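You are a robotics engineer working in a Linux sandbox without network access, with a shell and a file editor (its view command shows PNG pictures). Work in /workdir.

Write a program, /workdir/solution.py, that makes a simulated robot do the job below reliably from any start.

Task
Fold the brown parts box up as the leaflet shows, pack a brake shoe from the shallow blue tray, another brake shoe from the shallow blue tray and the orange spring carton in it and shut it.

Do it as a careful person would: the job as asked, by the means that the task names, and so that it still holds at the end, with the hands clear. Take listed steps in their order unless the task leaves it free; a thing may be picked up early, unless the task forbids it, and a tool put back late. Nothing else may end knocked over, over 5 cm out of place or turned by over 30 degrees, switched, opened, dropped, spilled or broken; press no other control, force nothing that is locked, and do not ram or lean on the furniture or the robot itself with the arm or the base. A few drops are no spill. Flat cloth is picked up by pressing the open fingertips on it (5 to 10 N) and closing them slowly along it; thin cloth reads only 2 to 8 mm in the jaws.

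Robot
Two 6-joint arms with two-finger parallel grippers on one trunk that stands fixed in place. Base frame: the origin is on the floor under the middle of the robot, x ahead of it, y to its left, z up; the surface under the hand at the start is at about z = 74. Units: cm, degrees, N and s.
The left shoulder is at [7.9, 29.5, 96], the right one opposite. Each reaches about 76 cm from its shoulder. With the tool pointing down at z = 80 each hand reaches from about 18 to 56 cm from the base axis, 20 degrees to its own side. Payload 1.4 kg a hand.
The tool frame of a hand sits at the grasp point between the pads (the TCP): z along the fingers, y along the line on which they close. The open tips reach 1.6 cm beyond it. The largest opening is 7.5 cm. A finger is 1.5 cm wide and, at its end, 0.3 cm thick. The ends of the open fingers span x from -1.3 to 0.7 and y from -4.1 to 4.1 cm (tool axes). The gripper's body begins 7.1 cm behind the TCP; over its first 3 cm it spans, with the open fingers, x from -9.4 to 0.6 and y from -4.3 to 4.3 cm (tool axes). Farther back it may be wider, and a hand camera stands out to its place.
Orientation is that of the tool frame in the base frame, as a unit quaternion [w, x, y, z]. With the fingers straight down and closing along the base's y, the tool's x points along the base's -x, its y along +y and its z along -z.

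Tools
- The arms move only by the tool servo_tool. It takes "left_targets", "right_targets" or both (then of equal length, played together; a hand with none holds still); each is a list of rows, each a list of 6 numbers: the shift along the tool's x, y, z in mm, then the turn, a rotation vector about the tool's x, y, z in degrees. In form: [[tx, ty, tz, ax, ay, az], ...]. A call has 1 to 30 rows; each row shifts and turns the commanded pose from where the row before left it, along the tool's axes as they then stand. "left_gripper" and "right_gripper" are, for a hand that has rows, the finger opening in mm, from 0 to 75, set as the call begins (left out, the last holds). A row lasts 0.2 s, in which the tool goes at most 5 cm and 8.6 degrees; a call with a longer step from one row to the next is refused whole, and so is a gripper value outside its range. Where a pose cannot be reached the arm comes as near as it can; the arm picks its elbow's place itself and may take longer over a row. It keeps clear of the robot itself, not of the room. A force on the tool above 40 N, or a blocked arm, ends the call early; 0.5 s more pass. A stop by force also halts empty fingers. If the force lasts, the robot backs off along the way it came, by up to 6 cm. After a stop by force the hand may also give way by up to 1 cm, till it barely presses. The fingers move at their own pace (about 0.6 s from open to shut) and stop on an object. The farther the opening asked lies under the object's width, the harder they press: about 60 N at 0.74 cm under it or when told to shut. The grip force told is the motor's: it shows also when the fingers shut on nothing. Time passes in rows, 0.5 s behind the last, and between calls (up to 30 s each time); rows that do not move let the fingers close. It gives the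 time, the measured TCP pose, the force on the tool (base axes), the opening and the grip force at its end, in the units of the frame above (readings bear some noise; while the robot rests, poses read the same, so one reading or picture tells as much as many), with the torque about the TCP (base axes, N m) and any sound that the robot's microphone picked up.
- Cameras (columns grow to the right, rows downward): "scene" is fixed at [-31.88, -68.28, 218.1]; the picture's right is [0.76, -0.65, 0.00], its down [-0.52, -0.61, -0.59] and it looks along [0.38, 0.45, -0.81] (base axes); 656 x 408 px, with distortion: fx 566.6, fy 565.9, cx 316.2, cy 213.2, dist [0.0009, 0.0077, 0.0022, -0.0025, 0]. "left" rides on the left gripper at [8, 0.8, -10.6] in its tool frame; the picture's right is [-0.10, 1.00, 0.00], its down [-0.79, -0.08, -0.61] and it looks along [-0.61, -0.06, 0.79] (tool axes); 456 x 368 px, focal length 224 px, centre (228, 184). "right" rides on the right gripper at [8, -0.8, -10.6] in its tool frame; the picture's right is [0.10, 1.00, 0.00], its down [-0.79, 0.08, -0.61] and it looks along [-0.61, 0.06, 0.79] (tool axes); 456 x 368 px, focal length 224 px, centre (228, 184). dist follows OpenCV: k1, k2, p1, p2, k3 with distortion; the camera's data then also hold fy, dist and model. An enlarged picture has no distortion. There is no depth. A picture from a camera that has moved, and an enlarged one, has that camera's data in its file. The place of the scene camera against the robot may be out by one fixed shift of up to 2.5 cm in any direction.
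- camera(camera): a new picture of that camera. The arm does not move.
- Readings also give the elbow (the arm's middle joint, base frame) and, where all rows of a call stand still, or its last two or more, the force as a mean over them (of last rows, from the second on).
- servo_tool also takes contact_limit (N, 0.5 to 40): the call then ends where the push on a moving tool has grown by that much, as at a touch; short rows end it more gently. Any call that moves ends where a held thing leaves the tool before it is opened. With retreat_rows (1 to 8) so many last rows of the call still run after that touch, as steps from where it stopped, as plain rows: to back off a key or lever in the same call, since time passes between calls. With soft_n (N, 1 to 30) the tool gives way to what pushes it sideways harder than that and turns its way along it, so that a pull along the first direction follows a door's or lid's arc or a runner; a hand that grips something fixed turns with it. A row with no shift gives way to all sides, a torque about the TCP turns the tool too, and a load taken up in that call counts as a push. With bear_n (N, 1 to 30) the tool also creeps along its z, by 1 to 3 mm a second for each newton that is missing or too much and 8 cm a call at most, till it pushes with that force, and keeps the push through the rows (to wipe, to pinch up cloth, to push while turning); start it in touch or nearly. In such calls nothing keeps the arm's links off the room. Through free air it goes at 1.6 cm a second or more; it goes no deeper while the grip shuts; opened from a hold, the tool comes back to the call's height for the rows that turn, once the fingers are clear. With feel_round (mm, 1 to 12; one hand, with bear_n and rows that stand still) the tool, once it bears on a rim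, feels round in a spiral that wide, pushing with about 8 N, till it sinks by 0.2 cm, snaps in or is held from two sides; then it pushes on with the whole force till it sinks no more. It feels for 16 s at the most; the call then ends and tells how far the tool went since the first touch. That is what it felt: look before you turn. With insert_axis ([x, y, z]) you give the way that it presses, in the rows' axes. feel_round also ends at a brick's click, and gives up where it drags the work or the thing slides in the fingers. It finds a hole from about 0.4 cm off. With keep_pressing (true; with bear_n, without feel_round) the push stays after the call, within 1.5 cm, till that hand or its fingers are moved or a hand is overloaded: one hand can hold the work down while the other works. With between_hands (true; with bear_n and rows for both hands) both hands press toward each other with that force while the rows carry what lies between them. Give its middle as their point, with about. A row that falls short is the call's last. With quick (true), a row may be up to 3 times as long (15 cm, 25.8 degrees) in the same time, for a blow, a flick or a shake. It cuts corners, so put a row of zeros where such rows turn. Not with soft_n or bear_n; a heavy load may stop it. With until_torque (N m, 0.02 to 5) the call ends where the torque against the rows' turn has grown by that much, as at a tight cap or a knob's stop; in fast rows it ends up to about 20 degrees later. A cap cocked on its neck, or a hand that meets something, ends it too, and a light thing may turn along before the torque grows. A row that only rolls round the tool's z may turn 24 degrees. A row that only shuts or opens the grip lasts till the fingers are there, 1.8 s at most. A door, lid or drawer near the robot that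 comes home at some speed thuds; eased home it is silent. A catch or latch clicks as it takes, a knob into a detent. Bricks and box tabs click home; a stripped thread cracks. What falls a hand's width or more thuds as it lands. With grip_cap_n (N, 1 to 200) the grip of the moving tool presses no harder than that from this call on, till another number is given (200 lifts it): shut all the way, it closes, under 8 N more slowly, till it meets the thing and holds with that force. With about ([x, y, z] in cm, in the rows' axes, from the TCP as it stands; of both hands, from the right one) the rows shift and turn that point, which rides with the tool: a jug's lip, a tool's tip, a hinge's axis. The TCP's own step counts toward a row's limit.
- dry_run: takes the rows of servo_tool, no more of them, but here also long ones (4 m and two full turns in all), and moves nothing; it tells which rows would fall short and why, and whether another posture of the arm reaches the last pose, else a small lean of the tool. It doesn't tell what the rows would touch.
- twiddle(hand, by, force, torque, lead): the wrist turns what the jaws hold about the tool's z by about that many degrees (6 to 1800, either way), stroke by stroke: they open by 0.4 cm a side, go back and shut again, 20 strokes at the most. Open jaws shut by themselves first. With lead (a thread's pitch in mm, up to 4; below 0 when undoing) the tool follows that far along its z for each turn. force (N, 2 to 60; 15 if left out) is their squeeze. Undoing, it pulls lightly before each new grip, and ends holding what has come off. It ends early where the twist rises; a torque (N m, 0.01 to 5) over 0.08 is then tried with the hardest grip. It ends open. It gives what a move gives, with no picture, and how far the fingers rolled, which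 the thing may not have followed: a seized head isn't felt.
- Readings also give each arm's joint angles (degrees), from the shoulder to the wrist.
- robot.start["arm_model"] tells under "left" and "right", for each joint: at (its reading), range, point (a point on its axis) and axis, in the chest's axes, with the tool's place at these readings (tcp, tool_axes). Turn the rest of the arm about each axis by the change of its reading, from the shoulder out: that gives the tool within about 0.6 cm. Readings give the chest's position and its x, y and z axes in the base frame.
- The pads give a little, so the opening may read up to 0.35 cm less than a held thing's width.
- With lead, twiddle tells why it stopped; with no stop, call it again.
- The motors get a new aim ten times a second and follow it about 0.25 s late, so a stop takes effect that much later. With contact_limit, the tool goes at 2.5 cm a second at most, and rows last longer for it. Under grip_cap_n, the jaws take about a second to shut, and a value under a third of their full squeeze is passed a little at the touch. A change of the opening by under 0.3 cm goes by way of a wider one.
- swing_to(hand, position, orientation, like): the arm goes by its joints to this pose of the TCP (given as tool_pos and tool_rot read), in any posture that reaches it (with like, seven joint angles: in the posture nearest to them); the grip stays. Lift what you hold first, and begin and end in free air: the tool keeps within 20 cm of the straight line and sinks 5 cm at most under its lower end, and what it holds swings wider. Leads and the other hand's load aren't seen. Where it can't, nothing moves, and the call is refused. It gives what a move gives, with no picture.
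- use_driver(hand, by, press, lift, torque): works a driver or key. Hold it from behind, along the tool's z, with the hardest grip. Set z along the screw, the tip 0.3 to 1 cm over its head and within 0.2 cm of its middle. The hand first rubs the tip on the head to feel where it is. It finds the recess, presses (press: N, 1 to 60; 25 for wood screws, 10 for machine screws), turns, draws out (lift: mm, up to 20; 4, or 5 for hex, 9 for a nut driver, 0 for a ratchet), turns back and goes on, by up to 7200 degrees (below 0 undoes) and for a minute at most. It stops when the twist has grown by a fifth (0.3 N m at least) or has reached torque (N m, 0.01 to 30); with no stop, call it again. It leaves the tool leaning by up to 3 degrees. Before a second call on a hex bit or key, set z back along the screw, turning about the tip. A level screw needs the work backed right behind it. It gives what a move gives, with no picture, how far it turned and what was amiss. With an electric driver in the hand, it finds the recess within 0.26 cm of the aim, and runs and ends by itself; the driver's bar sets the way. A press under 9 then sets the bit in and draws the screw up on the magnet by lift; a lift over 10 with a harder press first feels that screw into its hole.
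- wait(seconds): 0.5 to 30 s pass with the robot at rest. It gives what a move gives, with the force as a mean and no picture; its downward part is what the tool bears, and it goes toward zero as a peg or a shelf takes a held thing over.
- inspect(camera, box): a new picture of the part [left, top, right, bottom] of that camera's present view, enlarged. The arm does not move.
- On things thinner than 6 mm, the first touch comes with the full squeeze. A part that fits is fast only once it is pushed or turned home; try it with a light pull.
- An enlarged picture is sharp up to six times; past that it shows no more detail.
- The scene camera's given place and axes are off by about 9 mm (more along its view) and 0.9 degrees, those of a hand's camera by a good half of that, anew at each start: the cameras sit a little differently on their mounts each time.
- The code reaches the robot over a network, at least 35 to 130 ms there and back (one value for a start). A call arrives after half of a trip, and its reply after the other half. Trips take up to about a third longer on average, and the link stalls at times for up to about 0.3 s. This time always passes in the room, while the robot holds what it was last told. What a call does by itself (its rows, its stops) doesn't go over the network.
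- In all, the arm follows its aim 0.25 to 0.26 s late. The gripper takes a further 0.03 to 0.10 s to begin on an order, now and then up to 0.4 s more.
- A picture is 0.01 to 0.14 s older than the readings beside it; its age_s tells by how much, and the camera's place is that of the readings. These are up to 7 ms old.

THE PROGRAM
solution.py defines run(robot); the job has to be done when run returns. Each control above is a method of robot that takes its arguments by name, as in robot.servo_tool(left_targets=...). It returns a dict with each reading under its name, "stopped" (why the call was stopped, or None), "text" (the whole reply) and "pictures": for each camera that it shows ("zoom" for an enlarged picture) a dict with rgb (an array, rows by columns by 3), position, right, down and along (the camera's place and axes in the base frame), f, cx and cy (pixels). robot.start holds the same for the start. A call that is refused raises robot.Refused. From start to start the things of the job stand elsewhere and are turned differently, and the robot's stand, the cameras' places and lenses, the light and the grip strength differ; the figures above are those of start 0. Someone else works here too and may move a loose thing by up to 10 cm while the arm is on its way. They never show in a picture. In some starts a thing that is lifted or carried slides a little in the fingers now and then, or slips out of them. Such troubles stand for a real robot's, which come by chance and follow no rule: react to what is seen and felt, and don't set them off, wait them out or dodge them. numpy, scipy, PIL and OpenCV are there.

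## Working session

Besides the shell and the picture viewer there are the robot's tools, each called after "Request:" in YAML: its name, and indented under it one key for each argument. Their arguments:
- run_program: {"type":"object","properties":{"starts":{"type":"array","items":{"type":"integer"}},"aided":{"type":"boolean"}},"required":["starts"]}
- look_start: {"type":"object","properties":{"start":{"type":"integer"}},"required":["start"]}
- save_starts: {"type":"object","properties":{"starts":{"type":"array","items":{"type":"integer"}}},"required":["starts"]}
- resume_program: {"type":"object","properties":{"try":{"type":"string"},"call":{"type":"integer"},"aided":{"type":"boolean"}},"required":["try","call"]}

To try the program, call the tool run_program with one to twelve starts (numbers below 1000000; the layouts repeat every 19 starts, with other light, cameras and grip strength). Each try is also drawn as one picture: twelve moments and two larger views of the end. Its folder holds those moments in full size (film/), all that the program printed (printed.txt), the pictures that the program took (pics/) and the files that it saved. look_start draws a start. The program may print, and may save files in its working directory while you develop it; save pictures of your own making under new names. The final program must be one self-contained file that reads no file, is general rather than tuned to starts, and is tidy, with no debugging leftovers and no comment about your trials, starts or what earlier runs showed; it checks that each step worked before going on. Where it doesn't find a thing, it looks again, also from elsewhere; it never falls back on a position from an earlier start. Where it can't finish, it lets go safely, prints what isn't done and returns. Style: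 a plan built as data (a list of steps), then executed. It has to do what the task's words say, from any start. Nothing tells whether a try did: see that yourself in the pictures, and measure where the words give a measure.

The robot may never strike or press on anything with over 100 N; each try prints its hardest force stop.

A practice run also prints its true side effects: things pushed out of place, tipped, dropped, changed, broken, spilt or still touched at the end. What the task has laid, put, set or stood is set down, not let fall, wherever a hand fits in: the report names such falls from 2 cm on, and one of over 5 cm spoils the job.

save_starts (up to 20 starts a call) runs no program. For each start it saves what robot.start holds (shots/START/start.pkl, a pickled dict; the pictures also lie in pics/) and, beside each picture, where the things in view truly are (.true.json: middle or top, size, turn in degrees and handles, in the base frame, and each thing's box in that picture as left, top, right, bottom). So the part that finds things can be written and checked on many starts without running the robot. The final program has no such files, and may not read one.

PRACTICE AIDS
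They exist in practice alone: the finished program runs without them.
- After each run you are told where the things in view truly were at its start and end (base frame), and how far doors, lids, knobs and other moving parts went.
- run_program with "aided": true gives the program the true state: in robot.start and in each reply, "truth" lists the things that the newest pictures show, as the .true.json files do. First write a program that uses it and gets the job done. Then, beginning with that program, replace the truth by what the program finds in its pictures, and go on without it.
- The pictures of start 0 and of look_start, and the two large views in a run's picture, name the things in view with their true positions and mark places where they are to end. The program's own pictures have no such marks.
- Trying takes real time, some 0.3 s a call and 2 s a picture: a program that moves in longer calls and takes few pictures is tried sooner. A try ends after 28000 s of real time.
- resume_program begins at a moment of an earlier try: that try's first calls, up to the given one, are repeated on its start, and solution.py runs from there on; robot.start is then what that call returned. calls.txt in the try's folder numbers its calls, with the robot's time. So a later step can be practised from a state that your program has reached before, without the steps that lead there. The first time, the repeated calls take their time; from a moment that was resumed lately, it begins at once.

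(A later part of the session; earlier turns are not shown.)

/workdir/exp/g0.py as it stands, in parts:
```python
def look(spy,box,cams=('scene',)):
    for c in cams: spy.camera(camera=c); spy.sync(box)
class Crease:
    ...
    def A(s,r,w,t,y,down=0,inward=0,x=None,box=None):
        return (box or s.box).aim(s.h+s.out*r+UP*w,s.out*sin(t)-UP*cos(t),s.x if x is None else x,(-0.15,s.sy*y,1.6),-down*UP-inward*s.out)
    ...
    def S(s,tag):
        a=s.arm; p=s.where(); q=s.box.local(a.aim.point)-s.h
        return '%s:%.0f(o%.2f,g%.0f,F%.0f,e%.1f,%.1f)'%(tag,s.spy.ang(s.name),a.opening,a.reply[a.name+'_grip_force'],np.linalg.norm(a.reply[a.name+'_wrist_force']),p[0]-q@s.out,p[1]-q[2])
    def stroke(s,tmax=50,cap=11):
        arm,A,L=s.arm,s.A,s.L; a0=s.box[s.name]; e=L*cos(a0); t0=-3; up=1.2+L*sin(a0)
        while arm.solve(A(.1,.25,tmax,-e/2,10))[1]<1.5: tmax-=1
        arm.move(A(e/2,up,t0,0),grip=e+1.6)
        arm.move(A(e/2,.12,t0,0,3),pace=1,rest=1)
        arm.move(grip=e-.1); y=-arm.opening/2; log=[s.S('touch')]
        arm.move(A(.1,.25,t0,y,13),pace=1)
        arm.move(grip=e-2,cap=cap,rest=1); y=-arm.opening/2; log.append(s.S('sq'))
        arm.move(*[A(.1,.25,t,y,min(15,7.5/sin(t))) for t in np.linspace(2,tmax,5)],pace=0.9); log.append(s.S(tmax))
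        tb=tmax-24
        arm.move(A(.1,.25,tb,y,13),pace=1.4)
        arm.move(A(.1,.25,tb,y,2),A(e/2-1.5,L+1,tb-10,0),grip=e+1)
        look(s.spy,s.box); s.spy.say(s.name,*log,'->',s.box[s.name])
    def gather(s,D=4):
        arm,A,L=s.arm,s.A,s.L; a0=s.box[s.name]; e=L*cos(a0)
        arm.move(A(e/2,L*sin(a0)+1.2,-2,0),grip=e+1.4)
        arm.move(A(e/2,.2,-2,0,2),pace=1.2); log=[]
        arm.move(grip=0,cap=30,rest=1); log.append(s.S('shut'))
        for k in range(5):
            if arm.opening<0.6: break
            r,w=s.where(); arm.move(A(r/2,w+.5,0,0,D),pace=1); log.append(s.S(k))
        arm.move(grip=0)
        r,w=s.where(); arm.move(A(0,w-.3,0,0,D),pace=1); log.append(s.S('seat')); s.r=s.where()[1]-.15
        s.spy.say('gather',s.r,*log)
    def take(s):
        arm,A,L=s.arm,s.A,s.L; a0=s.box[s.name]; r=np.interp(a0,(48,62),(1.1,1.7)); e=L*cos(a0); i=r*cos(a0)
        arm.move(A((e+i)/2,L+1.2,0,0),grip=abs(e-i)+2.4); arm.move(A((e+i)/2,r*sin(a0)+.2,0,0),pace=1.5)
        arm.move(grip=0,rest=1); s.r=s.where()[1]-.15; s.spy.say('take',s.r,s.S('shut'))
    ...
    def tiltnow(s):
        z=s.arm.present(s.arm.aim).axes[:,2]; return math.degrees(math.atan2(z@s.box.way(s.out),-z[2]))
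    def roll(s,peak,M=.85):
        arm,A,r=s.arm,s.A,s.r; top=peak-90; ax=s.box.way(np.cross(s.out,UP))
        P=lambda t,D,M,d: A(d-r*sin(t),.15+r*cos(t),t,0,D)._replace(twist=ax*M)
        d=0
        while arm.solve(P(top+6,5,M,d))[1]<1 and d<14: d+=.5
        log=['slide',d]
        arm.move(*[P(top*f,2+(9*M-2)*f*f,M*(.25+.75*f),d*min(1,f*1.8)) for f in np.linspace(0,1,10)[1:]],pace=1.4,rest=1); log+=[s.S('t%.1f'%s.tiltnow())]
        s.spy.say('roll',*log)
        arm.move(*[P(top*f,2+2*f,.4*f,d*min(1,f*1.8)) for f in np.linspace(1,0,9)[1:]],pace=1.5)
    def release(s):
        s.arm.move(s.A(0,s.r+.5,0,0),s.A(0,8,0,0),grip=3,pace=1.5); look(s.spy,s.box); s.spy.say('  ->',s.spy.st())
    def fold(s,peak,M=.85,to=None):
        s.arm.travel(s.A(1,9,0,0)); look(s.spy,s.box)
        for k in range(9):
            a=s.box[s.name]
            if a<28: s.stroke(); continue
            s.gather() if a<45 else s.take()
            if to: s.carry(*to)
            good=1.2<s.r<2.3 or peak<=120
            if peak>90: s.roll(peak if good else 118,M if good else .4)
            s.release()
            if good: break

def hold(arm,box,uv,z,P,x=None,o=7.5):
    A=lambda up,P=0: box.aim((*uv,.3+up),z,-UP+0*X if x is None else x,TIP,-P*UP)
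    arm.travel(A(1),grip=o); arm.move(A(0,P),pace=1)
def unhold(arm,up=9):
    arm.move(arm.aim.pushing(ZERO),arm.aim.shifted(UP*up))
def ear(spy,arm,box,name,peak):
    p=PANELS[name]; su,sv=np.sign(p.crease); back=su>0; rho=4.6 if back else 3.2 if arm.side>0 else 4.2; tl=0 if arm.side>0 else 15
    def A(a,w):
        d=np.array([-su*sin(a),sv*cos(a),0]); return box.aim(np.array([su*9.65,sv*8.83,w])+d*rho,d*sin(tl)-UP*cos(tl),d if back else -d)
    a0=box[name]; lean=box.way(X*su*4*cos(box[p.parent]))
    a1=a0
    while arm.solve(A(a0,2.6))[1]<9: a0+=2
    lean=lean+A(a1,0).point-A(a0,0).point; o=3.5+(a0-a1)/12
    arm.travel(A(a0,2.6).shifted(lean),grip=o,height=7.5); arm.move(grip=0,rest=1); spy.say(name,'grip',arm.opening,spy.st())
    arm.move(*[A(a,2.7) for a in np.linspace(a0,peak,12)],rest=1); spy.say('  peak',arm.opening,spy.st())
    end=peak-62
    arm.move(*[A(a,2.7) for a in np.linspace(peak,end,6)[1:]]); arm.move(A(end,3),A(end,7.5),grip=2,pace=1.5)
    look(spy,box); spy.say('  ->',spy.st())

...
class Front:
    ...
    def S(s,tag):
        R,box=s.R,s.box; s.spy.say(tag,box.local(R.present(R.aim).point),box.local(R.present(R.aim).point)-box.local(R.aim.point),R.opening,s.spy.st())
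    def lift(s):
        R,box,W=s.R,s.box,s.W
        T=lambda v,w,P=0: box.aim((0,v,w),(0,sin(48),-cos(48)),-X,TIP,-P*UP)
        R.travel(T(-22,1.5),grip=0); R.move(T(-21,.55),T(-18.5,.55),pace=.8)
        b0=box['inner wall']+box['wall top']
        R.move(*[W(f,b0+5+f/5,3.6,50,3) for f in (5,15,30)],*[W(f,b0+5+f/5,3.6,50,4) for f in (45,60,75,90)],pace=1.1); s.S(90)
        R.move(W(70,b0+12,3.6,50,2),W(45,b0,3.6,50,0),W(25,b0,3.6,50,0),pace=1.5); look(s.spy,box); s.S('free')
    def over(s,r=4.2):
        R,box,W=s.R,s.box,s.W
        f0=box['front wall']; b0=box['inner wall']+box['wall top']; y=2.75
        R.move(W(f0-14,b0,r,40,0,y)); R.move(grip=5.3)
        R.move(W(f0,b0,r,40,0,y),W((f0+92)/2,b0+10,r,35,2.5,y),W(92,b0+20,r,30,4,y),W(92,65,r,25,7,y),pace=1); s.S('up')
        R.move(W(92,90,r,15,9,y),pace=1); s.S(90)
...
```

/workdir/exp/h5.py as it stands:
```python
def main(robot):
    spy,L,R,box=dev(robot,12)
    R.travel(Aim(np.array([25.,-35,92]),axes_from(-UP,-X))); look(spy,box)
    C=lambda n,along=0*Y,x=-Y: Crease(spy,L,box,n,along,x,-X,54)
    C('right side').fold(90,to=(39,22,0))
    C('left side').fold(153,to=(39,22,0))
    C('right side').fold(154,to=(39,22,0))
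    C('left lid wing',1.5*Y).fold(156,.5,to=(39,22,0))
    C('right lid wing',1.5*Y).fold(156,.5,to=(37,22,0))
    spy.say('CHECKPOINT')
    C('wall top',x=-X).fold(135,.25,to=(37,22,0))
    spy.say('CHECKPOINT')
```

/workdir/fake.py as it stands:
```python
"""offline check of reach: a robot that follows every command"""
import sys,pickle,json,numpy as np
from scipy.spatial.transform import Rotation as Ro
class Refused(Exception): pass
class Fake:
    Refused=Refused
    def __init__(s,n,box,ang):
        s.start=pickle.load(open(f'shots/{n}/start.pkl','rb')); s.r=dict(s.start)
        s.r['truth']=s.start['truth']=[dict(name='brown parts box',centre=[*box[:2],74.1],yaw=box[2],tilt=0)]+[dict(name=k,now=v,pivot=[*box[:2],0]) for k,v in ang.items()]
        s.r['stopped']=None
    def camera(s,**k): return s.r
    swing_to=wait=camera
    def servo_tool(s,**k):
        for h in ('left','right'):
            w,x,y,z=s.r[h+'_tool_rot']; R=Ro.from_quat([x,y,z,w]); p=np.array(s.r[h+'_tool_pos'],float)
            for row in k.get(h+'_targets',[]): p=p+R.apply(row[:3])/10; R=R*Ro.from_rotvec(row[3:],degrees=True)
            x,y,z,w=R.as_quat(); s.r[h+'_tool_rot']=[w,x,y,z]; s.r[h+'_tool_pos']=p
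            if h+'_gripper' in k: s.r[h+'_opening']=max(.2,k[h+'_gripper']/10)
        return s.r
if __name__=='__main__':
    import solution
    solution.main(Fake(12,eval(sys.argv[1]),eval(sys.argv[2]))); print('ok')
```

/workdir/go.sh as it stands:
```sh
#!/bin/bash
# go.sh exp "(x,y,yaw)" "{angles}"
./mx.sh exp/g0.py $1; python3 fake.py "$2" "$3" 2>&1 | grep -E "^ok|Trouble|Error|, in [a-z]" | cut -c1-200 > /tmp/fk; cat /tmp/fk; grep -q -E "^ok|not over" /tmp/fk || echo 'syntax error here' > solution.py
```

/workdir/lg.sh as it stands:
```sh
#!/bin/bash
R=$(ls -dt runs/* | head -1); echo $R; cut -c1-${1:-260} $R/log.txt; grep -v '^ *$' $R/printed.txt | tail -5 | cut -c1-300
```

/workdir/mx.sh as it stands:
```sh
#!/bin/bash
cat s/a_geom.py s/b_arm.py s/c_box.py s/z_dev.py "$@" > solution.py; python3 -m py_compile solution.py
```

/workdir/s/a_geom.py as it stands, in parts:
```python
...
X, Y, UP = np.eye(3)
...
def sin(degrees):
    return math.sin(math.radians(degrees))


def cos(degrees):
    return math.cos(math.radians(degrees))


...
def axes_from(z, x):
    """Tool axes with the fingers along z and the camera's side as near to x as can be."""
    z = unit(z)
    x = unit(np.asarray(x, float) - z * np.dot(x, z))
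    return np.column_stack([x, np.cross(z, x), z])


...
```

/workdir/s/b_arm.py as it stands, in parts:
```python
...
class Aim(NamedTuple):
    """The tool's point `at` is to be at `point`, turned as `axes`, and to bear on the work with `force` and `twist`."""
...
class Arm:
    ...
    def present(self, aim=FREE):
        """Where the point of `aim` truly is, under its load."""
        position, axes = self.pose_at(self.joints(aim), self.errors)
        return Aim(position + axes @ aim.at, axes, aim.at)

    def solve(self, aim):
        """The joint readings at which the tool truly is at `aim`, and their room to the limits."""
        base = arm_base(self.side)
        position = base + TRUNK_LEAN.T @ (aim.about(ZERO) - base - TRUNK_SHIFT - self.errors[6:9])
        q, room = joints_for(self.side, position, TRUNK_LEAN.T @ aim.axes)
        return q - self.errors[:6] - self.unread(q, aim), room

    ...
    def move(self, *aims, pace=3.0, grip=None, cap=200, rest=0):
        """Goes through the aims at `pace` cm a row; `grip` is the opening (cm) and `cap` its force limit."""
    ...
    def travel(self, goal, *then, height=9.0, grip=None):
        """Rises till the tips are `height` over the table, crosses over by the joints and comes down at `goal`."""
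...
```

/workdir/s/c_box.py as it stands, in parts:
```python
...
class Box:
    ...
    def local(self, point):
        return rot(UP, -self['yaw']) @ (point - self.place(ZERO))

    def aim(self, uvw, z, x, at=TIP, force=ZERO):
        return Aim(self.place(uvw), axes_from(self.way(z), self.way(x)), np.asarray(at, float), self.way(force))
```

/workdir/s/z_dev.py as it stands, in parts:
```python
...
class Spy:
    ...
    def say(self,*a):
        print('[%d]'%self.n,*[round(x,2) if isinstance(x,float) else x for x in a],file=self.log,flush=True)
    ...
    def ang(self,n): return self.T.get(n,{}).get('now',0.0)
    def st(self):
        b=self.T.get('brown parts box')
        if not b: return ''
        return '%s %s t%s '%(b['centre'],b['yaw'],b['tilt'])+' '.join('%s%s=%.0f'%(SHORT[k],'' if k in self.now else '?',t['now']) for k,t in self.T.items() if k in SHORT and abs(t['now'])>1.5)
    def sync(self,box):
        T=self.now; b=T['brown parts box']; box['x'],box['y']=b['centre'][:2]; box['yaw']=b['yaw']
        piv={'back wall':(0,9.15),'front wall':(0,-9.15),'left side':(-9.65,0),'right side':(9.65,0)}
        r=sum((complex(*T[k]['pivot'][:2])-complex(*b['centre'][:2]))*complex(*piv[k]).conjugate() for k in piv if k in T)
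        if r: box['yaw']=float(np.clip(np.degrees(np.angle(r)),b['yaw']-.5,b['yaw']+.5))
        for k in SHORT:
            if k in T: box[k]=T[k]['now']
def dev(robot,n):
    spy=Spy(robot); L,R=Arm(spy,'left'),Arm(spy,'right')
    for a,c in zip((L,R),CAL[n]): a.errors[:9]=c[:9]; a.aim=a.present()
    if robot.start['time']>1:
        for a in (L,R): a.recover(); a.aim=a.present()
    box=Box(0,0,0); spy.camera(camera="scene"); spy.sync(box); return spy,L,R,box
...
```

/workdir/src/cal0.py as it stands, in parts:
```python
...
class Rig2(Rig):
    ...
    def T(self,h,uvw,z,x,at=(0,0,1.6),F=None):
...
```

Request:
run_program:
  starts: [12]
  aided: true

```text
start 12: the program ran to its end; ended at 498 s after 257 calls; force stops 0; side effects: none; picture: runs/059_start12/film.png
truly, at the start (base frame, cm): brown parts box middle [33.1, 17.9, 74.1], turned -4.0 degrees; brake shoe middle [37.2, -21.4, 75.4], turned 109.0 degrees; brown parts box inside top [33.1, 18.1, 74.3], turned -4.0 degrees; brake shoe middle [46.3, -18.7, 75.4], turned 102.0 degrees; orange spring carton middle [55.4, -16.1, 75.4], turned 102.0 degrees; green t-shirt middle [35.5, -53.3, 79.3], its own corners (two of the hem, then the upper outer ends) [[42.1, -52.4, 74.6], [40.9, -49.8, 74.5], [44.2, -53.5, 74.5], [37.7, -42.7, 79.8]], the middle of its top edge [32.3, -49.6, 84.7], 11% lying open; brown parts box front wall middle [32.4, 6.2, 74.1], turned to -0.0 degrees (shut 90.0, open 0.0); large white tub middle [48.5, -54.0, 78.2], turned -90.0 degrees; brown parts box wall top middle [32.2, 3.3, 74.1], turned to -0.0 degrees (shut 90.0, open 0.0); brown parts box inner wall middle [32.0, 0.5, 74.1], turned to -0.0 degrees (shut 90.0, open 0.0); brown parts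 box left side middle [20.9, 18.7, 74.1], turned to 0.0 degrees (shut 90.0, open 0.0); brown parts box right front ear middle [44.5, 5.4, 74.1], turned to -0.0 degrees (shut 90.0, open 0.0); brown parts box right side middle [45.3, 17.1, 74.1], turned to 0.0 degrees (shut 90.0, open 0.0); brown parts box back wall middle [33.9, 29.6, 74.1], turned to -0.0 degrees (shut 90.0, open 0.0); red t-shirt middle [59.3, -53.4, 79.3], its own corners (two of the hem, then the upper outer ends) [[58.4, -46.9, 74.6], [55.8, -48.1, 74.5], [59.5, -44.8, 74.5], [48.7, -51.3, 79.8]], the middle of its top edge [55.6, -56.7, 84.7], 11% lying open; brown parts box left back ear middle [21.7, 30.4, 74.1], turned to 0.0 degrees (shut 90.0, open 0.0)
truly, at the end (base frame, cm): brown parts box middle [37.4, 22.8, 74.2], turned 1.0 degrees; brake shoe middle [37.2, -21.4, 75.4], turned 109.0 degrees; brown parts box inside top [37.4, 23.0, 74.3], turned 1.0 degrees; brake shoe middle [46.3, -18.7, 75.4], turned 102.0 degrees; orange spring carton middle [55.4, -16.1, 75.4], turned 102.0 degrees; brown parts box inner wall middle [37.7, 6.3, 76.2], turned to 50.9 degrees (shut 90.0, open 0.0); brown parts box wall top middle [37.7, 8.2, 74.2], turned to 1.4 degrees (shut 90.0, open 0.0); brown parts box front wall middle [37.6, 11.1, 74.2], turned to -0.1 degrees (shut 90.0, open 0.0); brown parts box left front ear middle [26.8, 10.9, 76.4], turned to -7.8 degrees (shut 90.0, open 0.0); brown parts box right front ear middle [48.3, 11.3, 76.5], turned to -9.9 degrees (shut 90.0, open 0.0); brown parts box right side middle [47.6, 23.0, 76.7], turned to 77.8 degrees (shut 90.0, open 0.0); brown parts box left side middle [26.9, 22.6, 76.6], turned to 70.9 degrees (shut 90.0, open 0.0);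 green t-shirt middle [35.5, -53.3, 79.3], its own corners (two of the hem, then the upper outer ends) [[42.1, -52.4, 74.6], [40.9, -49.8, 74.5], [44.2, -53.5, 74.5], [37.7, -42.7, 79.8]], the middle of its top edge [32.3, -49.6, 84.7], 11% lying open; brown parts box back wall middle [37.2, 34.6, 74.2], turned to 0.0 degrees (shut 90.0, open 0.0); brown parts box right back ear middle [47.9, 34.7, 76.5], turned to -10.0 degrees (shut 90.0, open 0.0); brown parts box left back ear middle [26.3, 34.3, 76.4], turned to -7.8 degrees (shut 90.0, open 0.0)
truly, parts that move: brown parts box front wall turns from 90 (shut) to 0 (open) degrees: -0 at the start, -0.2 to 0.4 on the way, -0.1 at the end; brown parts box wall top turns from 90 (shut) to 0 (open) degrees: -0 at the start, -0.8 to 9.9 on the way, 1.4 at the end; brown parts box inner wall turns from 90 (shut) to 0 (open) degrees: -0 at the start, -0.1 to 91.6 on the way, 50.9 at the end; brown parts box left side turns from 90 (shut) to 0 (open) degrees: 0 at the start, 0 to 147.1 on the way, 70.9 at the end; brown parts box right front ear turns from 90 (shut) to 0 (open) degrees: -0 at the start, -23.8 to -0 on the way, -9.9 at the end; brown parts box right side turns from 90 (shut) to 0 (open) degrees: 0 at the start, 0 to 148.6 on the way, 77.8 at the end; brown parts box back wall turns from 90 (shut) to 0 (open) degrees: -0 at the start, -0.6 to 1.1 on the way, 0 at the end; brown parts box left back ear turns from 90 (shut) to 0 (open) degrees: 0 at the start, -20.3 to 0.2 on the way, -7.8 at the end
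```

```bash
cd /workdir && ./lg.sh 220 | sed 's/[rl][bf]e?*=[-0-9]* *//g'
```

```text
runs/059_start12
[14] right side touch:0(o5.01,g2,F4,e0.0,0.1) sq:0(o4.85,g9,F14,e-0.0,0.1) 50:53(o4.73,g8,F14,e-0.0,0.2) -> 21.2
[23] right side touch:21(o4.66,g2,F5,e-0.1,0.0) sq:22(o4.54,g11,F14,e-0.1,0.1) 50:75(o4.39,g7,F14,e-0.2,0.2) -> 36.5
[28] gather 0.66 shut:84(o0.22,g30,F7,e-1.1,0.6) seat:91(o0.24,g58,F7,e0.7,0.4)
[31]   -> [37.1, 21.5, 74.2] 1.0 t0 RS=49
[42] left side touch:1(o5.10,g7,F8,e0.2,0.0) sq:0(o5.10,g7,F14,e0.1,0.0) 50:0(o3.11,g0,F9,e-0.2,-0.4) -> 0.0
[51] left side touch:1(o5.08,g6,F6,e0.2,0.0) sq:0(o4.98,g7,F17,e0.1,0.1) 50:53(o4.75,g9,F12,e0.0,0.3) -> 22.0
[60] left side touch:23(o4.64,g1,F6,e0.1,0.1) sq:22(o4.59,g9,F14,e0.0,0.1) 50:77(o4.26,g8,F11,e-0.2,0.3) -> 37.6
[65] gather 0.25 shut:85(o0.23,g30,F5,e-1.1,0.2) seat:91(o0.22,g58,F13,e0.7,0.3)
[67] roll slide 0 t27.7:116(o0.21,g58,F4,e0.0,0.1)
[70]   -> [40.1, 22.0, 74.1] 2.0 t0 LS=62 RS=48
[73] take 1.7 shut:88(o0.19,g58,F3,e-0.8,0.2)
[75] roll slide 10.0 t62.4:147(o0.33,g58,F10,e-0.3,0.6)
[78]   -> [38.7, 22.0, 74.2] 2.0 t0 LS=78 RS=38 
[85] gather 0.14 shut:84(o0.23,g26,F5,e-1.1,0.0) seat:90(o0.23,g27,F6,e0.8,0.4)
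[87] roll slide 0 t26.7:112(o0.23,g58,F8,e-0.2,0.4)
[90]   -> [38.1, 21.7, 74.2] 1.0 t0 LS=77 RS=59 
[93] take 1.79 shut:89(o0.18,g58,F3,e-0.4,0.4)
[95] roll slide 6.5 t64.0:149(o0.38,g58,F11,e0.1,0.3)
[98]   -> [39.4, 21.4, 74.2] 1.0 t0 LS=77 RS=79 
[109] left lid wing touch:2(o4.20,g5,F5,e0.1,0.0) sq:1(o4.17,g9,F14,e0.1,-0.0) 48:52(o3.93,g8,F10,e-0.0,0.2) -> 22.6
[118] left lid wing touch:24(o3.86,g1,F3,e0.1,0.0) sq:24(o3.75,g9,F14,e0.0,0.0) 48:76(o3.50,g8,F13,e-0.1,0.3) -> 37.6
[123] gather 0.41 shut:85(o0.23,g30,F5,e-0.8,0.3) seat:91(o0.20,g58,F7,e0.7,0.3)
[125] roll slide 0 t27.7:117(o0.20,g58,F3,e-0.0,0.1)
[128]   -> [39.6, 21.9, 74.1] 0.0 t0 LS=77 RS=79 lw=62 
[131] take 1.75 shut:89(o0.19,g58,F1,e-0.3,0.2)
[133] roll slide 14.0 t64.1:152(o0.19,g58,F9,e-0.6,0.7)
[136]   -> [38.5, 22.1, 74.2] 1.0 t0 LS=71 RS=78 lw=82 
[147] right lid wing touch:1(o4.09,g0,F4,e-0.2,-0.0) sq:1(o3.95,g11,F14,e-0.3,0.0) 50:53(o3.92,g10,F13,e-0.4,0.2) -> 23.6
[156] right lid wing touch:26(o3.60,g4,F3,e-0.2,0.1) sq:24(o3.86,g7,F14,e-0.2,0.0) 50:79(o3.43,g7,F12,e-0.4,0.2) -> 39.6
[161] gather 0.27 shut:86(o0.23,g34,F3,e-0.8,0.1) seat:91(o0.22,g57,F7,e0.6,0.4)
[163] roll slide 0 t27.4:116(o0.23,g57,F5,e0.0,-0.0)
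[166]   -> [37.6, 21.7, 74.1] 3.0 t0 LS=71 RS=78 rw=62 lw=81 
[169] take 1.96 shut:89(o0.20,g58,F1,e-0.4,0.4)
[171] roll slide 0 t65.9:156(o0.20,g58,F4,e-0.1,0.0)
[174]   -> [37.6, 21.9, 74.2] 1.0 t0 LS=71 RS=78 rw=82 lw=81 
[174] CHECKPOINT
[185] wall top touch:0(o5.49,g2,F4,e0.0,0.0) sq:-0(o5.08,g9,F14,e0.1,0.1) 50:9(o4.47,g11,F11,e0.2,0.2) -> -0.8
[194] wall top touch:0(o5.38,g2,F3,e0.1,0.0) sq:1(o5.11,g7,F13,e0.1,0.1) 50:7(o4.32,g10,F10,e0.2,0.1) -> 0.1
[203] wall top touch:0(o5.41,g0,F4,e0.1,0.0) sq:-1(o3.98,g11,F15,e0.2,0.1) 50:5(o3.66,g8,F11,e0.4,0.3) -> 0.4
[212] wall top touch:0(o5.42,g0,F4,e0.0,0.0) sq:0(o3.61,g5,F14,e-0.3,0.1) 50:10(o3.47,g0,F10,e0.4,0.2) -> 1.2
[221] wall top touch:1(o5.44,g0,F3,e0.1,0.1) sq:-0(o3.51,g3,F14,e-0.3,0.2) 50:8(o3.41,g0,F11,e0.5,0.2) -> 0.6
[230] wall top touch:1(o5.45,g0,F3,e0.1,0.0) sq:1(o3.46,g1,F14,e-0.3,0.1) 50:9(o3.41,g0,F10,e0.5,0.2) -> 1.3
[239] wall top touch:1(o5.43,g0,F3,e0.0,0.0) sq:2(o3.54,g2,F14,e-0.5,0.2) 50:9(o3.46,g0,F9,e0.2,0.2) -> 1.4
[248] wall top touch:1(o5.36,g0,F4,e-0.1,0.0) sq:1(o3.60,g1,F15,e-0.5,0.1) 50:8(o3.51,g0,F12,e0.2,0.2) -> 1.4
[257] wall top touch:1(o5.39,g0,F3,e0.1,0.0) sq:1(o3.56,g2,F14,e-0.4,0.2) 50:8(o3.46,g0,F11,e0.3,0.2) -> 1.4
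[257] CHECKPOINT
```

```bash
cd /workdir && python3 - <<'E'
g=open('exp/g0.py').read()
g=g.replace("    def stroke(s,tmax=50,cap=11):\n        arm,A,L=s.arm,s.A,s.L; a0=s.box[s.name]; e=L*cos(a0);","    def stroke(s,tmax=50,cap=11):\n        arm,L=s.arm,s.L; a0=s.box[s.name]; ins=.8*(s.name=='wall top'); A=lambda r,*a:s.A(r-ins,*a); e=L*cos(a0)+ins;")
g=g.replace("'->',s.box[s.name])","'->',s.box[s.name],s.box['inner wall'])")
g=g.replace("def roll(s,peak,M=.85):","def roll(s,peak,M=.85,wait=0):").replace("        s.spy.say('roll',*log)\n","        if wait: s.spy.wait(seconds=wait)\n        s.spy.say('roll',*log,wait,s.spy.ang(s.name))\n")
open('exp/g0.py','w').write(g)
open('exp/h6.py','w').write('''def main(robot):
    spy,L,R,box=dev(robot,12)
    C=lambda n,along=0*Y,x=-Y: Crease(spy,L,box,n,along,x,-X,54)
    c=C('right lid wing',1.5*Y); L.travel(c.A(1,9,0,0))
    for k in range(3): c.take(); c.roll(156,.5); c.release()
    c=C('right side'); L.travel(c.A(1,9,0,0))
    c.take(); c.roll(154,.85,20); c.release()
    spy.say('CHECKPOINT')
    c=C('wall top',x=-X); L.travel(c.A(1,9,0,0)); look(spy,box); c.stroke(); c.stroke()
''')
E
./go.sh exp/h6.py "(37.6,21.9,1)" "{'left side':85,'right side':85,'wall top':0,'left lid wing':60,'right lid wing':60}" | tail -5
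```

```text
ok
```

Request:
resume_program:
  try: "059_start12"
  call: 174
  aided: true

```text
start 12: the program ran to its end; ended at 483 s after 58 calls; force stops 0; side effects: none; picture: runs/060_start12/film.png
truly, at the start (base frame, cm): brown parts box middle [33.1, 17.9, 74.1], turned -4.0 degrees; brake shoe middle [37.2, -21.4, 75.4], turned 109.0 degrees; brown parts box inside top [33.1, 18.1, 74.3], turned -4.0 degrees; brake shoe middle [46.3, -18.7, 75.4], turned 102.0 degrees; orange spring carton middle [55.4, -16.1, 75.4], turned 102.0 degrees; green t-shirt middle [35.5, -53.3, 79.3], its own corners (two of the hem, then the upper outer ends) [[42.1, -52.4, 74.6], [40.9, -49.8, 74.5], [44.2, -53.5, 74.5], [37.7, -42.7, 79.8]], the middle of its top edge [32.3, -49.6, 84.7], 11% lying open; brown parts box front wall middle [32.4, 6.2, 74.1], turned to -0.0 degrees (shut 90.0, open 0.0); large white tub middle [48.5, -54.0, 78.2], turned -90.0 degrees; brown parts box wall top middle [32.2, 3.3, 74.1], turned to -0.0 degrees (shut 90.0, open 0.0); brown parts box inner wall middle [32.0, 0.5, 74.1], turned to -0.0 degrees (shut 90.0, open 0.0); brown parts box left side middle [20.9, 18.7, 74.1], turned to 0.0 degrees (shut 90.0, open 0.0); brown parts box right front ear middle [44.5, 5.4, 74.1], turned to -0.0 degrees (shut 90.0, open 0.0); brown parts box right side middle [45.3, 17.1, 74.1], turned to 0.0 degrees (shut 90.0, open 0.0); brown parts box back wall middle [33.9, 29.6, 74.1], turned to -0.0 degrees (shut 90.0, open 0.0); red t-shirt middle [59.3, -53.4, 79.3], its own corners (two of the hem, then the upper outer ends) [[58.4, -46.9, 74.6], [55.8, -48.1, 74.5], [59.5, -44.8, 74.5], [48.7, -51.3, 79.8]],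 the middle of its top edge [55.6, -56.7, 84.7], 11% lying open; brown parts box left back ear middle [21.7, 30.4, 74.1], turned to 0.0 degrees (shut 90.0, open 0.0)
truly, at the end (base frame, cm): brown parts box middle [40.8, 23.0, 74.2], turned 6.0 degrees; brake shoe middle [37.2, -21.4, 75.4], turned 109.0 degrees; brown parts box inside top [40.8, 23.2, 74.3], turned 6.0 degrees; brake shoe middle [46.3, -18.7, 75.4], turned 102.0 degrees; orange spring carton middle [55.4, -16.1, 75.4], turned 102.0 degrees; brown parts box wall top middle [42.3, 8.5, 74.2], turned to 0.7 degrees (shut 90.0, open 0.0); brown parts box inner wall middle [42.6, 5.7, 74.2], turned to -0.6 degrees (shut 90.0, open 0.0); brown parts box front wall middle [42.0, 11.4, 74.2], turned to -0.1 degrees (shut 90.0, open 0.0); brown parts box right front ear middle [52.9, 12.8, 76.7], turned to -27.8 degrees (shut 90.0, open 0.0); brown parts box right side middle [50.3, 24.0, 76.7], turned to 91.3 degrees (shut 90.0, open 0.0); brown parts box left side middle [30.4, 21.9, 76.6], turned to 70.9 degrees (shut 90.0, open 0.0); green t-shirt middle [35.5, -53.3, 79.3], its own corners (two of the hem, then the upper outer ends) [[42.1, -52.4, 74.6], [40.9, -49.8, 74.5], [44.2, -53.5, 74.5], [37.7, -42.7, 79.8]], the middle of its top edge [32.3, -49.6, 84.7], 11% lying open; brown parts box back wall middle [39.5, 34.7, 74.1], turned to 0.0 degrees (shut 90.0, open 0.0); shallow blue tray middle [46.3, -18.7, 74.5], turned 106.0 degrees; brown parts box right back ear middle [50.5, 35.5, 76.7], turned to -28.1 degrees (shut 90.0, open 0.0); box leaflet middle [69.5, 20.6, 87.3], turned -82.0 degrees
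truly, parts that move: brown parts box front wall turns from 90 (shut) to 0 (open) degrees: -0 at the start, -0.1 to 0.4 on the way, -0.1 at the end; brown parts box wall top turns from 90 (shut) to 0 (open) degrees: -0 at the start, -0.1 to 0.7 on the way, 0.7 at the end; brown parts box inner wall turns from 90 (shut) to 0 (open) degrees: -0 at the start, -0.6 to 0.1 on the way, -0.6 at the end; brown parts box left side turns from 90 (shut) to 0 (open) degrees: 0 at the start, 0 to 147.1 on the way, 70.9 at the end; brown parts box right front ear turns from 90 (shut) to 0 (open) degrees: -0 at the start, -51.3 to -0 on the way, -27.8 at the end; brown parts box right side turns from 90 (shut) to 0 (open) degrees: 0 at the start, 0 to 153.9 on the way, 91.3 at the end; brown parts box back wall turns from 90 (shut) to 0 (open) degrees: -0 at the start, -0.6 to 1.1 on the way, 0 at the end; brown parts box left back ear turns from 90 (shut) to 0 (open) degrees: 0 at the start, -20.3 to 0.2 on the way, -7.9 at the end
```

```bash
cd /workdir && ./lg.sh 220 | sed 's/[rl][bf]e?*=[-0-9]* *//g' | grep -v take
```

```text
runs/060_start12
[12] roll slide 0 t66.1:156(o0.20,g58,F4,e0.0,0.0) 0 155.9
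[15]   -> [38.4, 22.0, 74.2] 2.0 t0 rw=87 lw=81 RS=78 LS=71
[19] roll slide 0 t66.3:156(o0.19,g58,F4,e0.0,-0.0) 0 156.1
[22]   -> [39.2, 22.1, 74.1] 3.0 t0 rw=90 lw=81 RS=78 LS=71
[26] roll slide 0 t66.4:156(o0.20,g58,F3,e-0.0,0.0) 0 156.3
[29]   -> [40.0, 22.2, 74.1] 4.0 t0 rw=91 lw=81 RS=78 LS=71
[35] roll slide 5.5 t64.0:150(o0.29,g58,F10,e0.2,0.2) 20 153.9
[38]   -> [40.9, 21.9, 74.1] 6.0 t0 rw=91 lw?=81 RS=91 LS=71 
[38] CHECKPOINT
[49] wall top touch:0(o6.18,g0,F4,e0.1,0.0) sq:0(o5.95,g7,F15,e0.1,0.1) 50:0(o4.21,g0,F9,e0.0,-0.4) -> 0.5 0.1
[58] wall top touch:0(o6.24,g0,F4,e0.2,0.0) sq:0(o6.03,g7,F14,e0.2,0.1) 50:1(o4.29,g0,F8,e0.1,-0.4) -> 0.7 -0.6
```

```bash
cd /workdir
cat > exp/h7.py <<'E'
def test(s,t0,cap,P,F,tmax=9):
    arm,L=s.arm,s.L; a0=0; ins=.8*(s.name=='wall top'); A=lambda r,*a:s.A(r-ins,*a); e=L+ins
    arm.move(A(e/2,1.2,t0,0),grip=e+1.2)
    arm.move(A(e/2,.12,t0,0,3),pace=1,rest=1)
    arm.move(grip=e-.1); y=-arm.opening/2; o0=arm.opening
    arm.move(A(.1,.25,t0,y,P,F),pace=1); tt=s.tiltnow()
    arm.move(grip=e-2,cap=cap,rest=1); y=-arm.opening/2; o1=arm.opening; g=arm.reply['left_grip_force']
    arm.move(A(.1,.25,2,y,P+2,F),pace=0.9); a2=s.spy.ang(s.name)+s.spy.ang('inner wall')
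    arm.move(A(.1,.25,tmax,y,P+2,F),pace=0.9)
    s.spy.say(t0,cap,P,F,'t%.1f o%.2f %.2f %.2f g%.0f %.0f'%(tt,o0,o1,arm.opening,g,arm.reply['left_grip_force']),a2,s.spy.ang(s.name),s.spy.ang('inner wall'))
    arm.move(A(.1,.25,2,y,2),A(e/2,2,0,0),grip=e+1); look(s.spy,s.box)
def main(robot):
    spy,L,R,box=dev(robot,12)
    c=Crease(spy,L,box,'wall top',0*X,-X,-X,54); L.travel(c.A(1,9,0,0)); look(spy,box)
    for cap,P,F in ((11,13,0),(11,13,3),(15,16,0),(15,16,3),(11,13,0)):
        for t0 in (-2,-3,-4):
            try: test(c,t0,cap,P,F,12)
            except Trouble as e: spy.say(e)
E
./go.sh exp/h7.py "(37.6,21.9,1)" "{}" | tail -5
```

```text
ok
```

Request:
resume_program:
  try: "059_start12"
  call: 174
  aided: true

```text
start 12: the program ran to its end; ended at 597 s after 144 calls; force stops 0; side effects: none; picture: runs/061_start12/film.png
truly, at the start (base frame, cm): brown parts box middle [33.1, 17.9, 74.1], turned -4.0 degrees; brake shoe middle [37.2, -21.4, 75.4], turned 109.0 degrees; brown parts box inside top [33.1, 18.1, 74.3], turned -4.0 degrees; brake shoe middle [46.3, -18.7, 75.4], turned 102.0 degrees; orange spring carton middle [55.4, -16.1, 75.4], turned 102.0 degrees; green t-shirt middle [35.5, -53.3, 79.3], its own corners (two of the hem, then the upper outer ends) [[42.1, -52.4, 74.6], [40.9, -49.8, 74.5], [44.2, -53.5, 74.5], [37.7, -42.7, 79.8]], the middle of its top edge [32.3, -49.6, 84.7], 11% lying open; brown parts box front wall middle [32.4, 6.2, 74.1], turned to -0.0 degrees (shut 90.0, open 0.0); large white tub middle [48.5, -54.0, 78.2], turned -90.0 degrees; brown parts box wall top middle [32.2, 3.3, 74.1], turned to -0.0 degrees (shut 90.0, open 0.0); brown parts box inner wall middle [32.0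, 0.5, 74.1], turned to -0.0 degrees (shut 90.0, open 0.0); brown parts box left side middle [20.9, 18.7, 74.1], turned to 0.0 degrees (shut 90.0, open 0.0); brown parts box right front ear middle [44.5, 5.4, 74.1], turned to -0.0 degrees (shut 90.0, open 0.0); brown parts box right side middle [45.3, 17.1, 74.1], turned to 0.0 degrees (shut 90.0, open 0.0); brown parts box back wall middle [33.9, 29.6, 74.1], turned to -0.0 degrees (shut 90.0, open 0.0); red t-shirt middle [59.3, -53.4, 79.3], its own corners (two of the hem, then the upper outer ends) [[58.4, -46.9, 74.6], [55.8, -48.1, 74.5], [59.5, -44.8, 74.5], [48.7, -51.3, 79.8]], the middle of its top edge [55.6, -56.7, 84.7], 11% lying open; brown parts box left back ear middle [21.7, 30.4, 74.1], turned to 0.0 degrees (shut 90.0, open 0.0)
truly, at the end (base frame, cm): brown parts box middle [37.7, 25.8, 74.2], turned 3.0 degrees; brake shoe middle [37.2, -21.4, 75.4], turned 109.0 degrees; brake shoe middle [46.3, -18.7, 75.4], turned 102.0 degrees; orange spring carton middle [55.4, -16.1, 75.4], turned 102.0 degrees; brown parts box inner wall middle [38.5, 8.4, 74.2], turned to -0.2 degrees (shut 90.0, open 0.0); brown parts box front wall middle [38.2, 14.1, 74.2], turned to -0.0 degrees (shut 90.0, open 0.0); brown parts box left front ear middle [27.4, 13.6, 76.4], turned to -7.7 degrees (shut 90.0, open 0.0); brown parts box left side middle [27.2, 25.4, 76.6], turned to 70.9 degrees (shut 90.0, open 0.0); green t-shirt middle [35.5, -53.3, 79.3], its own corners (two of the hem, then the upper outer ends) [[42.1, -52.4, 74.6], [40.9, -49.8, 74.5], [44.2, -53.5, 74.5], [37.7, -42.7, 79.8]], the middle of its top edge [32.3, -49.6, 84.7], 11% lying open; brown parts box back wall middle [37.2, 37.5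, 74.1], turned to 0.0 degrees (shut 90.0, open 0.0); shallow blue tray middle [46.3, -18.7, 74.5], turned 106.0 degrees; brown parts box left back ear middle [26.4, 37.0, 76.4], turned to -7.8 degrees (shut 90.0, open 0.0); box leaflet middle [69.5, 20.6, 87.3], turned -82.0 degrees; large white tub middle [48.5, -54.0, 78.2], turned -90.0 degrees; brown parts box lid middle [36.7, 48.7, 74.1], turned to 0.0 degrees (shut 90.0, open 0.0); brown parts box left lid wing middle [27.2, 48.6, 76.1], turned to 81.1 degrees (shut 90.0, open 0.0)
truly, parts that move: brown parts box front wall turns from 90 (shut) to 0 (open) degrees: -0 at the start, -0.2 to 0.2 on the way, -0 at the end; brown parts box wall top turns from 90 (shut) to 0 (open) degrees: -0 at the start, -0 to 9.3 on the way, 0.7 at the end; brown parts box inner wall turns from 90 (shut) to 0 (open) degrees: -0 at the start, -0.4 to 10.6 on the way, -0.2 at the end; brown parts box left side turns from 90 (shut) to 0 (open) degrees: 0 at the start, 0 to 71 on the way, 70.9 at the end; brown parts box right front ear turns from 90 (shut) to 0 (open) degrees: -0 at the start, -10 to -0 on the way, -9.8 at the end; brown parts box right side turns from 90 (shut) to 0 (open) degrees: 0 at the start, 0 to 78 on the way, 77.9 at the end; brown parts box back wall turns from 90 (shut) to 0 (open) degrees: -0 at the start, -0.1 to -0 on the way, 0 at the end; brown parts box left back ear turns from 90 (shut) to 0 (open) degrees: 0 at the start, -7.9 to 0 on the way, -7.8 at the end
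```

```bash
cd /workdir && ./lg.sh 160
```

```text
runs/061_start12
[16] -2 11 13 0 t-2.2 o6.27 6.01 4.25 g8 0 5.4 1.3 0.4
[25] -3 11 13 0 t-2.4 o6.25 5.91 4.54 g9 0 7.3 0.7 -0.1
[34] -4 11 13 0 t-2.9 o6.19 5.34 5.10 g8 10 7.7 7.4 10.6
[43] -2 11 13 3 t-2.3 o6.24 6.09 6.04 g10 7 5.5 9.0 8.3
[52] -3 11 13 3 t-2.6 o6.24 5.89 5.82 g11 8 6.5 9.3 8.7
[61] -4 11 13 3 t-2.9 o6.22 5.42 5.14 g8 11 7.4 8.0 9.4
[70] -2 15 16 0 t-2.2 o6.32 6.26 6.19 g14 10 5.3 8.8 8.3
[79] -3 15 16 0 t-2.6 o6.20 6.07 5.75 g11 10 5.9 9.0 8.9
[88] -4 15 16 0 t-2.7 o6.21 5.87 5.69 g10 9 6.5 8.8 8.3
[97] -2 15 16 3 t-2.3 o6.20 6.14 6.09 g14 11 5.7 9.0 8.6
[106] -3 15 16 3 t-2.6 o6.17 6.05 5.93 g10 12 5.9 8.9 8.6
[115] -4 15 16 3 t-3.2 o6.20 5.59 5.47 g10 11 6.9 8.8 8.7
[124] -2 11 13 0 t-2.3 o6.15 5.95 5.88 g10 6 5.7 9.1 8.3
[133] -3 11 13 0 t-2.5 o6.23 6.00 4.83 g10 0 6.0 0.7 -0.2
[142] -4 11 13 0 t-2.9 o6.19 5.79 5.49 g8 7 7.3 9.2 8.6
```

```bash
cd /workdir
python3 - <<'E'
g=open('exp/g0.py').read()
i=g.index("    def stroke(s"); j=g.index("    def gather(s,")
g=g[:i]+'''    def stroke(s,tmax=50):
        arm,L=s.arm,s.L; a0=s.box[s.name]; ins=.6*(s.name=='wall top'); A=lambda r,*a:s.A(r-ins,*a); e=L*cos(a0)+ins; t0=-2.3; up=1.2+L*sin(a0)
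        cap,P,F=(14,16,2.5) if a0<10 else (11,13,0)
        while arm.solve(A(.1,.25,tmax,-e/2,10))[1]<1.5: tmax-=1
        arm.move(A(e/2,up,t0,0),grip=e+1.6)
        arm.move(A(e/2,.12,t0,0,3),pace=1,rest=1)
        arm.move(grip=e-.1); y=-arm.opening/2; log=[s.S('touch')]
        arm.move(A(.1,.25,t0,y,P,F),pace=1)
        arm.move(grip=e-2,cap=cap,rest=1); y=-arm.opening/2; log.append(s.S('sq'))
        arm.move(*[A(.1,.25,t,y,min(P+2,7.5/sin(t)),F*max(0,1-t/30)) for t in np.linspace(2,tmax,5)],pace=0.9); log+=[s.S(tmax),s.spy.ang('inner wall')]
        tb=tmax-24
        arm.move(A(.1,.25,tb,y,13),pace=1.4)
        arm.move(A(.1,.25,tb,y,2),A(e/2-1.5,L+1,tb-10,0),grip=e+1)
        look(s.spy,s.box); s.spy.say(s.name,*log,'->',s.box[s.name],s.box['inner wall'])
'''+g[j:]
g=g.replace("def look(spy,box,cams=('scene',)):","def look(spy,box,cams=('scene','left')):").replace("def fold(s,peak,M=.85,to=None):","def fold(s,peak,M=.85,to=None,wait=8):").replace("M if good else .4)","M if good else min(M,.4),wait*good)").replace("            if a<28: s.stroke(); continue","            if s.box['inner wall']>15: break\n            if a<28: s.stroke(); continue")
open('exp/g0.py','w').write(g)
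z=open('s/z_dev.py').read()
z=z.replace("T=self.now; b=T['brown parts box'];","T=self.now\n        if 'brown parts box' not in T: return\n        b=T['brown parts box'];")
open('s/z_dev.py','w').write(z)
open('exp/h6.py','w').write('''def main(robot):
    spy,L,R,box=dev(robot,12)
    C=lambda n,along=0*Y,x=-Y: Crease(spy,L,box,n,along,x,-X,54)
    C('wall top',x=-X).fold(135,.25,to=(38,22,0))
    spy.say('CHECKPOINT')
''')
E
./go.sh exp/h6.py "(37.6,21.9,1)" "{'wall top':0}" | tail -5
```

```text
ok
```

Request:
resume_program:
  try: "059_start12"
  call: 174
  aided: true

```text
start 12: the program ran to its end; ended at 415 s after 40 calls; force stops 0; side effects: none; picture: runs/062_start12/film.png
truly, at the start (base frame, cm): brown parts box middle [33.1, 17.9, 74.1], turned -4.0 degrees; brake shoe middle [37.2, -21.4, 75.4], turned 109.0 degrees; brown parts box inside top [33.1, 18.1, 74.3], turned -4.0 degrees; brake shoe middle [46.3, -18.7, 75.4], turned 102.0 degrees; orange spring carton middle [55.4, -16.1, 75.4], turned 102.0 degrees; green t-shirt middle [35.5, -53.3, 79.3], its own corners (two of the hem, then the upper outer ends) [[42.1, -52.4, 74.6], [40.9, -49.8, 74.5], [44.2, -53.5, 74.5], [37.7, -42.7, 79.8]], the middle of its top edge [32.3, -49.6, 84.7], 11% lying open; brown parts box front wall middle [32.4, 6.2, 74.1], turned to -0.0 degrees (shut 90.0, open 0.0); large white tub middle [48.5, -54.0, 78.2], turned -90.0 degrees; brown parts box wall top middle [32.2, 3.3, 74.1], turned to -0.0 degrees (shut 90.0, open 0.0); brown parts box inner wall middle [32.0, 0.5, 74.1], turned to -0.0 degrees (shut 90.0, open 0.0); brown parts box left side middle [20.9, 18.7, 74.1], turned to 0.0 degrees (shut 90.0, open 0.0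); brown parts box right front ear middle [44.5, 5.4, 74.1], turned to -0.0 degrees (shut 90.0, open 0.0); brown parts box right side middle [45.3, 17.1, 74.1], turned to 0.0 degrees (shut 90.0, open 0.0); brown parts box back wall middle [33.9, 29.6, 74.1], turned to -0.0 degrees (shut 90.0, open 0.0); red t-shirt middle [59.3, -53.4, 79.3], its own corners (two of the hem, then the upper outer ends) [[58.4, -46.9, 74.6], [55.8, -48.1, 74.5], [59.5, -44.8, 74.5], [48.7, -51.3, 79.8]], the middle of its top edge [55.6, -56.7, 84.7], 11% lying open; brown parts box left back ear middle [21.7, 30.4, 74.1], turned to 0.0 degrees (shut 90.0, open 0.0)
truly, at the end (base frame, cm): brown parts box middle [37.5, 23.4, 74.2], turned 2.0 degrees; brake shoe middle [37.2, -21.4, 75.4], turned 109.0 degrees; brown parts box inside top [37.5, 23.6, 74.3], turned 2.0 degrees; brake shoe middle [46.3, -18.7, 75.4], turned 102.0 degrees; orange spring carton middle [55.4, -16.1, 75.4], turned 102.0 degrees; brown parts box inner wall middle [38.0, 6.2, 75.1], turned to 19.8 degrees (shut 90.0, open 0.0); brown parts box wall top middle [37.9, 8.8, 74.2], turned to 2.5 degrees (shut 90.0, open 0.0); brown parts box front wall middle [37.8, 11.7, 74.2], turned to -0.9 degrees (shut 90.0, open 0.0); brown parts box right front ear middle [48.5, 12.0, 76.6], turned to -10.0 degrees (shut 90.0, open 0.0); brown parts box right side middle [47.7, 23.7, 76.7], turned to 77.8 degrees (shut 90.0, open 0.0); brown parts box left side middle [27.0, 23.1, 76.6], turned to 70.9 degrees (shut 90.0, open 0.0); green t-shirt middle [35.5, -53.3, 79.3], its own corners (two of the hem, then the upper outer ends) [[42.1, -52.4, 74.6], [40.9, -49.8, 74.5], [44.2, -53.5, 74.5], [37.7, -42.7, 79.8]],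 the middle of its top edge [32.3, -49.6, 84.7], 11% lying open; brown parts box back wall middle [37.1, 35.2, 74.2], turned to 0.1 degrees (shut 90.0, open 0.0); shallow blue tray middle [46.3, -18.7, 74.5], turned 106.0 degrees; brown parts box left back ear middle [26.3, 34.8, 76.4], turned to -7.9 degrees (shut 90.0, open 0.0); box leaflet middle [69.5, 20.6, 87.3], turned -82.0 degrees
truly, parts that move: brown parts box front wall turns from 90 (shut) to 0 (open) degrees: -0 at the start, -1.2 to 0.2 on the way, -0.9 at the end; brown parts box wall top turns from 90 (shut) to 0 (open) degrees: -0 at the start, -0 to 15.2 on the way, 2.5 at the end; brown parts box inner wall turns from 90 (shut) to 0 (open) degrees: -0 at the start, -1.2 to 46.4 on the way, 19.8 at the end; brown parts box left side turns from 90 (shut) to 0 (open) degrees: 0 at the start, 0 to 71 on the way, 70.9 at the end; brown parts box right front ear turns from 90 (shut) to 0 (open) degrees: -0 at the start, -10 to -0 on the way, -10 at the end; brown parts box right side turns from 90 (shut) to 0 (open) degrees: 0 at the start, 0 to 78 on the way, 77.8 at the end; brown parts box back wall turns from 90 (shut) to 0 (open) degrees: -0 at the start, -0.1 to 0.1 on the way, 0.1 at the end; brown parts box left back ear turns from 90 (shut) to 0 (open) degrees: 0 at the start, -7.9 to 0 on the way, -7.9 at the end
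```

```bash
cd /workdir && ./lg.sh 220 | sed 's/[rl][bf]e?*=[-0-9]* *//g'
```

```text
runs/062_start12
[20] wall top touch:0(o5.99,g1,F5,e0.1,0.1) sq:0(o5.97,g14,F17,e-0.1,0.1) 50:2(o4.12,g0,F9,e-0.3,-0.4) -1.2 -> 1.6 -1.2
[30] wall top touch:2(o6.00,g0,F4,e0.1,0.1) sq:2(o5.91,g12,F17,e-0.0,0.1) 50:1(o4.46,g0,F10,e0.1,-0.3) 5.2 -> 2.5 5.2
[40] wall top touch:3(o5.99,g0,F4,e0.1,0.0) sq:3(o5.83,g10,F17,e-0.1,0.1) 50:15(o4.51,g8,F10,e0.3,-0.1) 46.4 -> 2.5 19.8
[40] CHECKPOINT
```

```bash
cd /workdir
python3 - <<'E'
g=open('exp/g0.py').read()
g=g.replace("            if s.box['inner wall']>15: break\n","")
g=g.replace("rest=1); spy.say('  peak',arm.opening,spy.st())","rest=1); spy.wait(seconds=wait); pk=spy.ang(name)").replace("def ear(spy,arm,box,name,peak):","def ear(spy,arm,box,name,peak,wait=8):").replace("; spy.say(name,'grip',arm.opening,spy.st())","").replace("look(spy,box); spy.say('  ->',spy.st())","look(spy,box); spy.say(name,pk,'->',spy.st())")
i=g.index("    def over(s")
g=g[:i]+'''    def over(s,r=3.6):
        R,box,W=s.R,s.box,s.W
        f0=box['front wall']; b0=box['inner wall']+box['wall top']; y=2.35
        R.move(W(f0-14,b0,r,40,0,y)); R.move(grip=4.5)
        R.move(W(f0,b0,r,40,0,y),W((f0+92)/2,b0+10,r,35,2.5,y),W(92,b0+20,r,30,4,y),W(92,65,r,25,7,y),pace=1); s.S('up')
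        R.move(W(92,90,r,20,9,y),pace=1); s.S(90)
        R.move(W(92,120,r,12,0,y,10),pace=1); s.S(120)
    def pinch(s):
        R,box=s.R,s.box; R.move(grip=0,rest=2); s.S('pinch')
        G=lambda w,D=0,x=.3: box.aim((0,-9.15+x,w),(.42,0,-1),-X,(.4,0,1.6),-D*UP)
        w=box.local(R.present().point)[2]; R.move(G(w),pace=1); s.S('upright')
        R.move(grip=2.6); s.S('eased'); R.move(G(1.3,6,1.1),pace=1); s.S('deeper'); R.move(G(1.3),pace=1)
        R.move(grip=0,rest=2); s.S('pinch'); s.spy.wait(seconds=5); s.S('held')
'''
open('exp/g0.py','w').write(g)
open('exp/h5.py','w').write('''def main(robot):
    spy,L,R,box=dev(robot,12)
    R.travel(Aim(np.array([25.,-35,92]),axes_from(-UP,-X))); look(spy,box)
    C=lambda n,along=0*Y,x=-Y: Crease(spy,L,box,n,along,x,-X,54)
    C('right side').fold(90,to=(40,22,0))
    C('left side').fold(153,to=(39,22,0))
    C('right side').fold(154,to=(38,22,0))
    c=C('inner wall',x=-X); L.travel(c.A(1,9,0,0)); look(spy,box)
    for k in range(3):
        if box['inner wall']<12: c.stroke()
    L.travel(box.aim((0,5,12),-UP,-X)); look(spy,box,('scene','left')); spy.say('CHECKPOINT')
    hold(R,box,(-7.3,-14.2),(0.3,.78,-1),7,o=0)
    for n in ('right back ear','left back ear','right front ear'): ear(spy,L,box,n,148)
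    unhold(R,4); R.travel(Aim(np.array([33.,-6,86]),axes_from(-UP,-X))); look(spy,box,('scene','right'))
    hold(L,box,(0,3.5),(0,-sin(35),-cos(35)),12)
    ear(spy,R,box,'left front ear',150)
    unhold(L,2); look(spy,box); spy.say('CHECKPOINT')
    hold(L,box,(0,3.5),(0,-sin(30),-cos(30)),16)
    F=Front(spy,L,R,box); F.lift(); F.over(); F.pinch(); unhold(L,4); look(spy,box,('scene','right','left'))
''')
E
./go.sh exp/h5.py "(33.1,17.9,-4)" "{'left side':85,'right side':85,'inner wall':20,'front wall':45,'left front ear':-22,'left back ear':-23,'right front ear':-23,'right back ear':-23}" | tail -5
```

```text
ok
```

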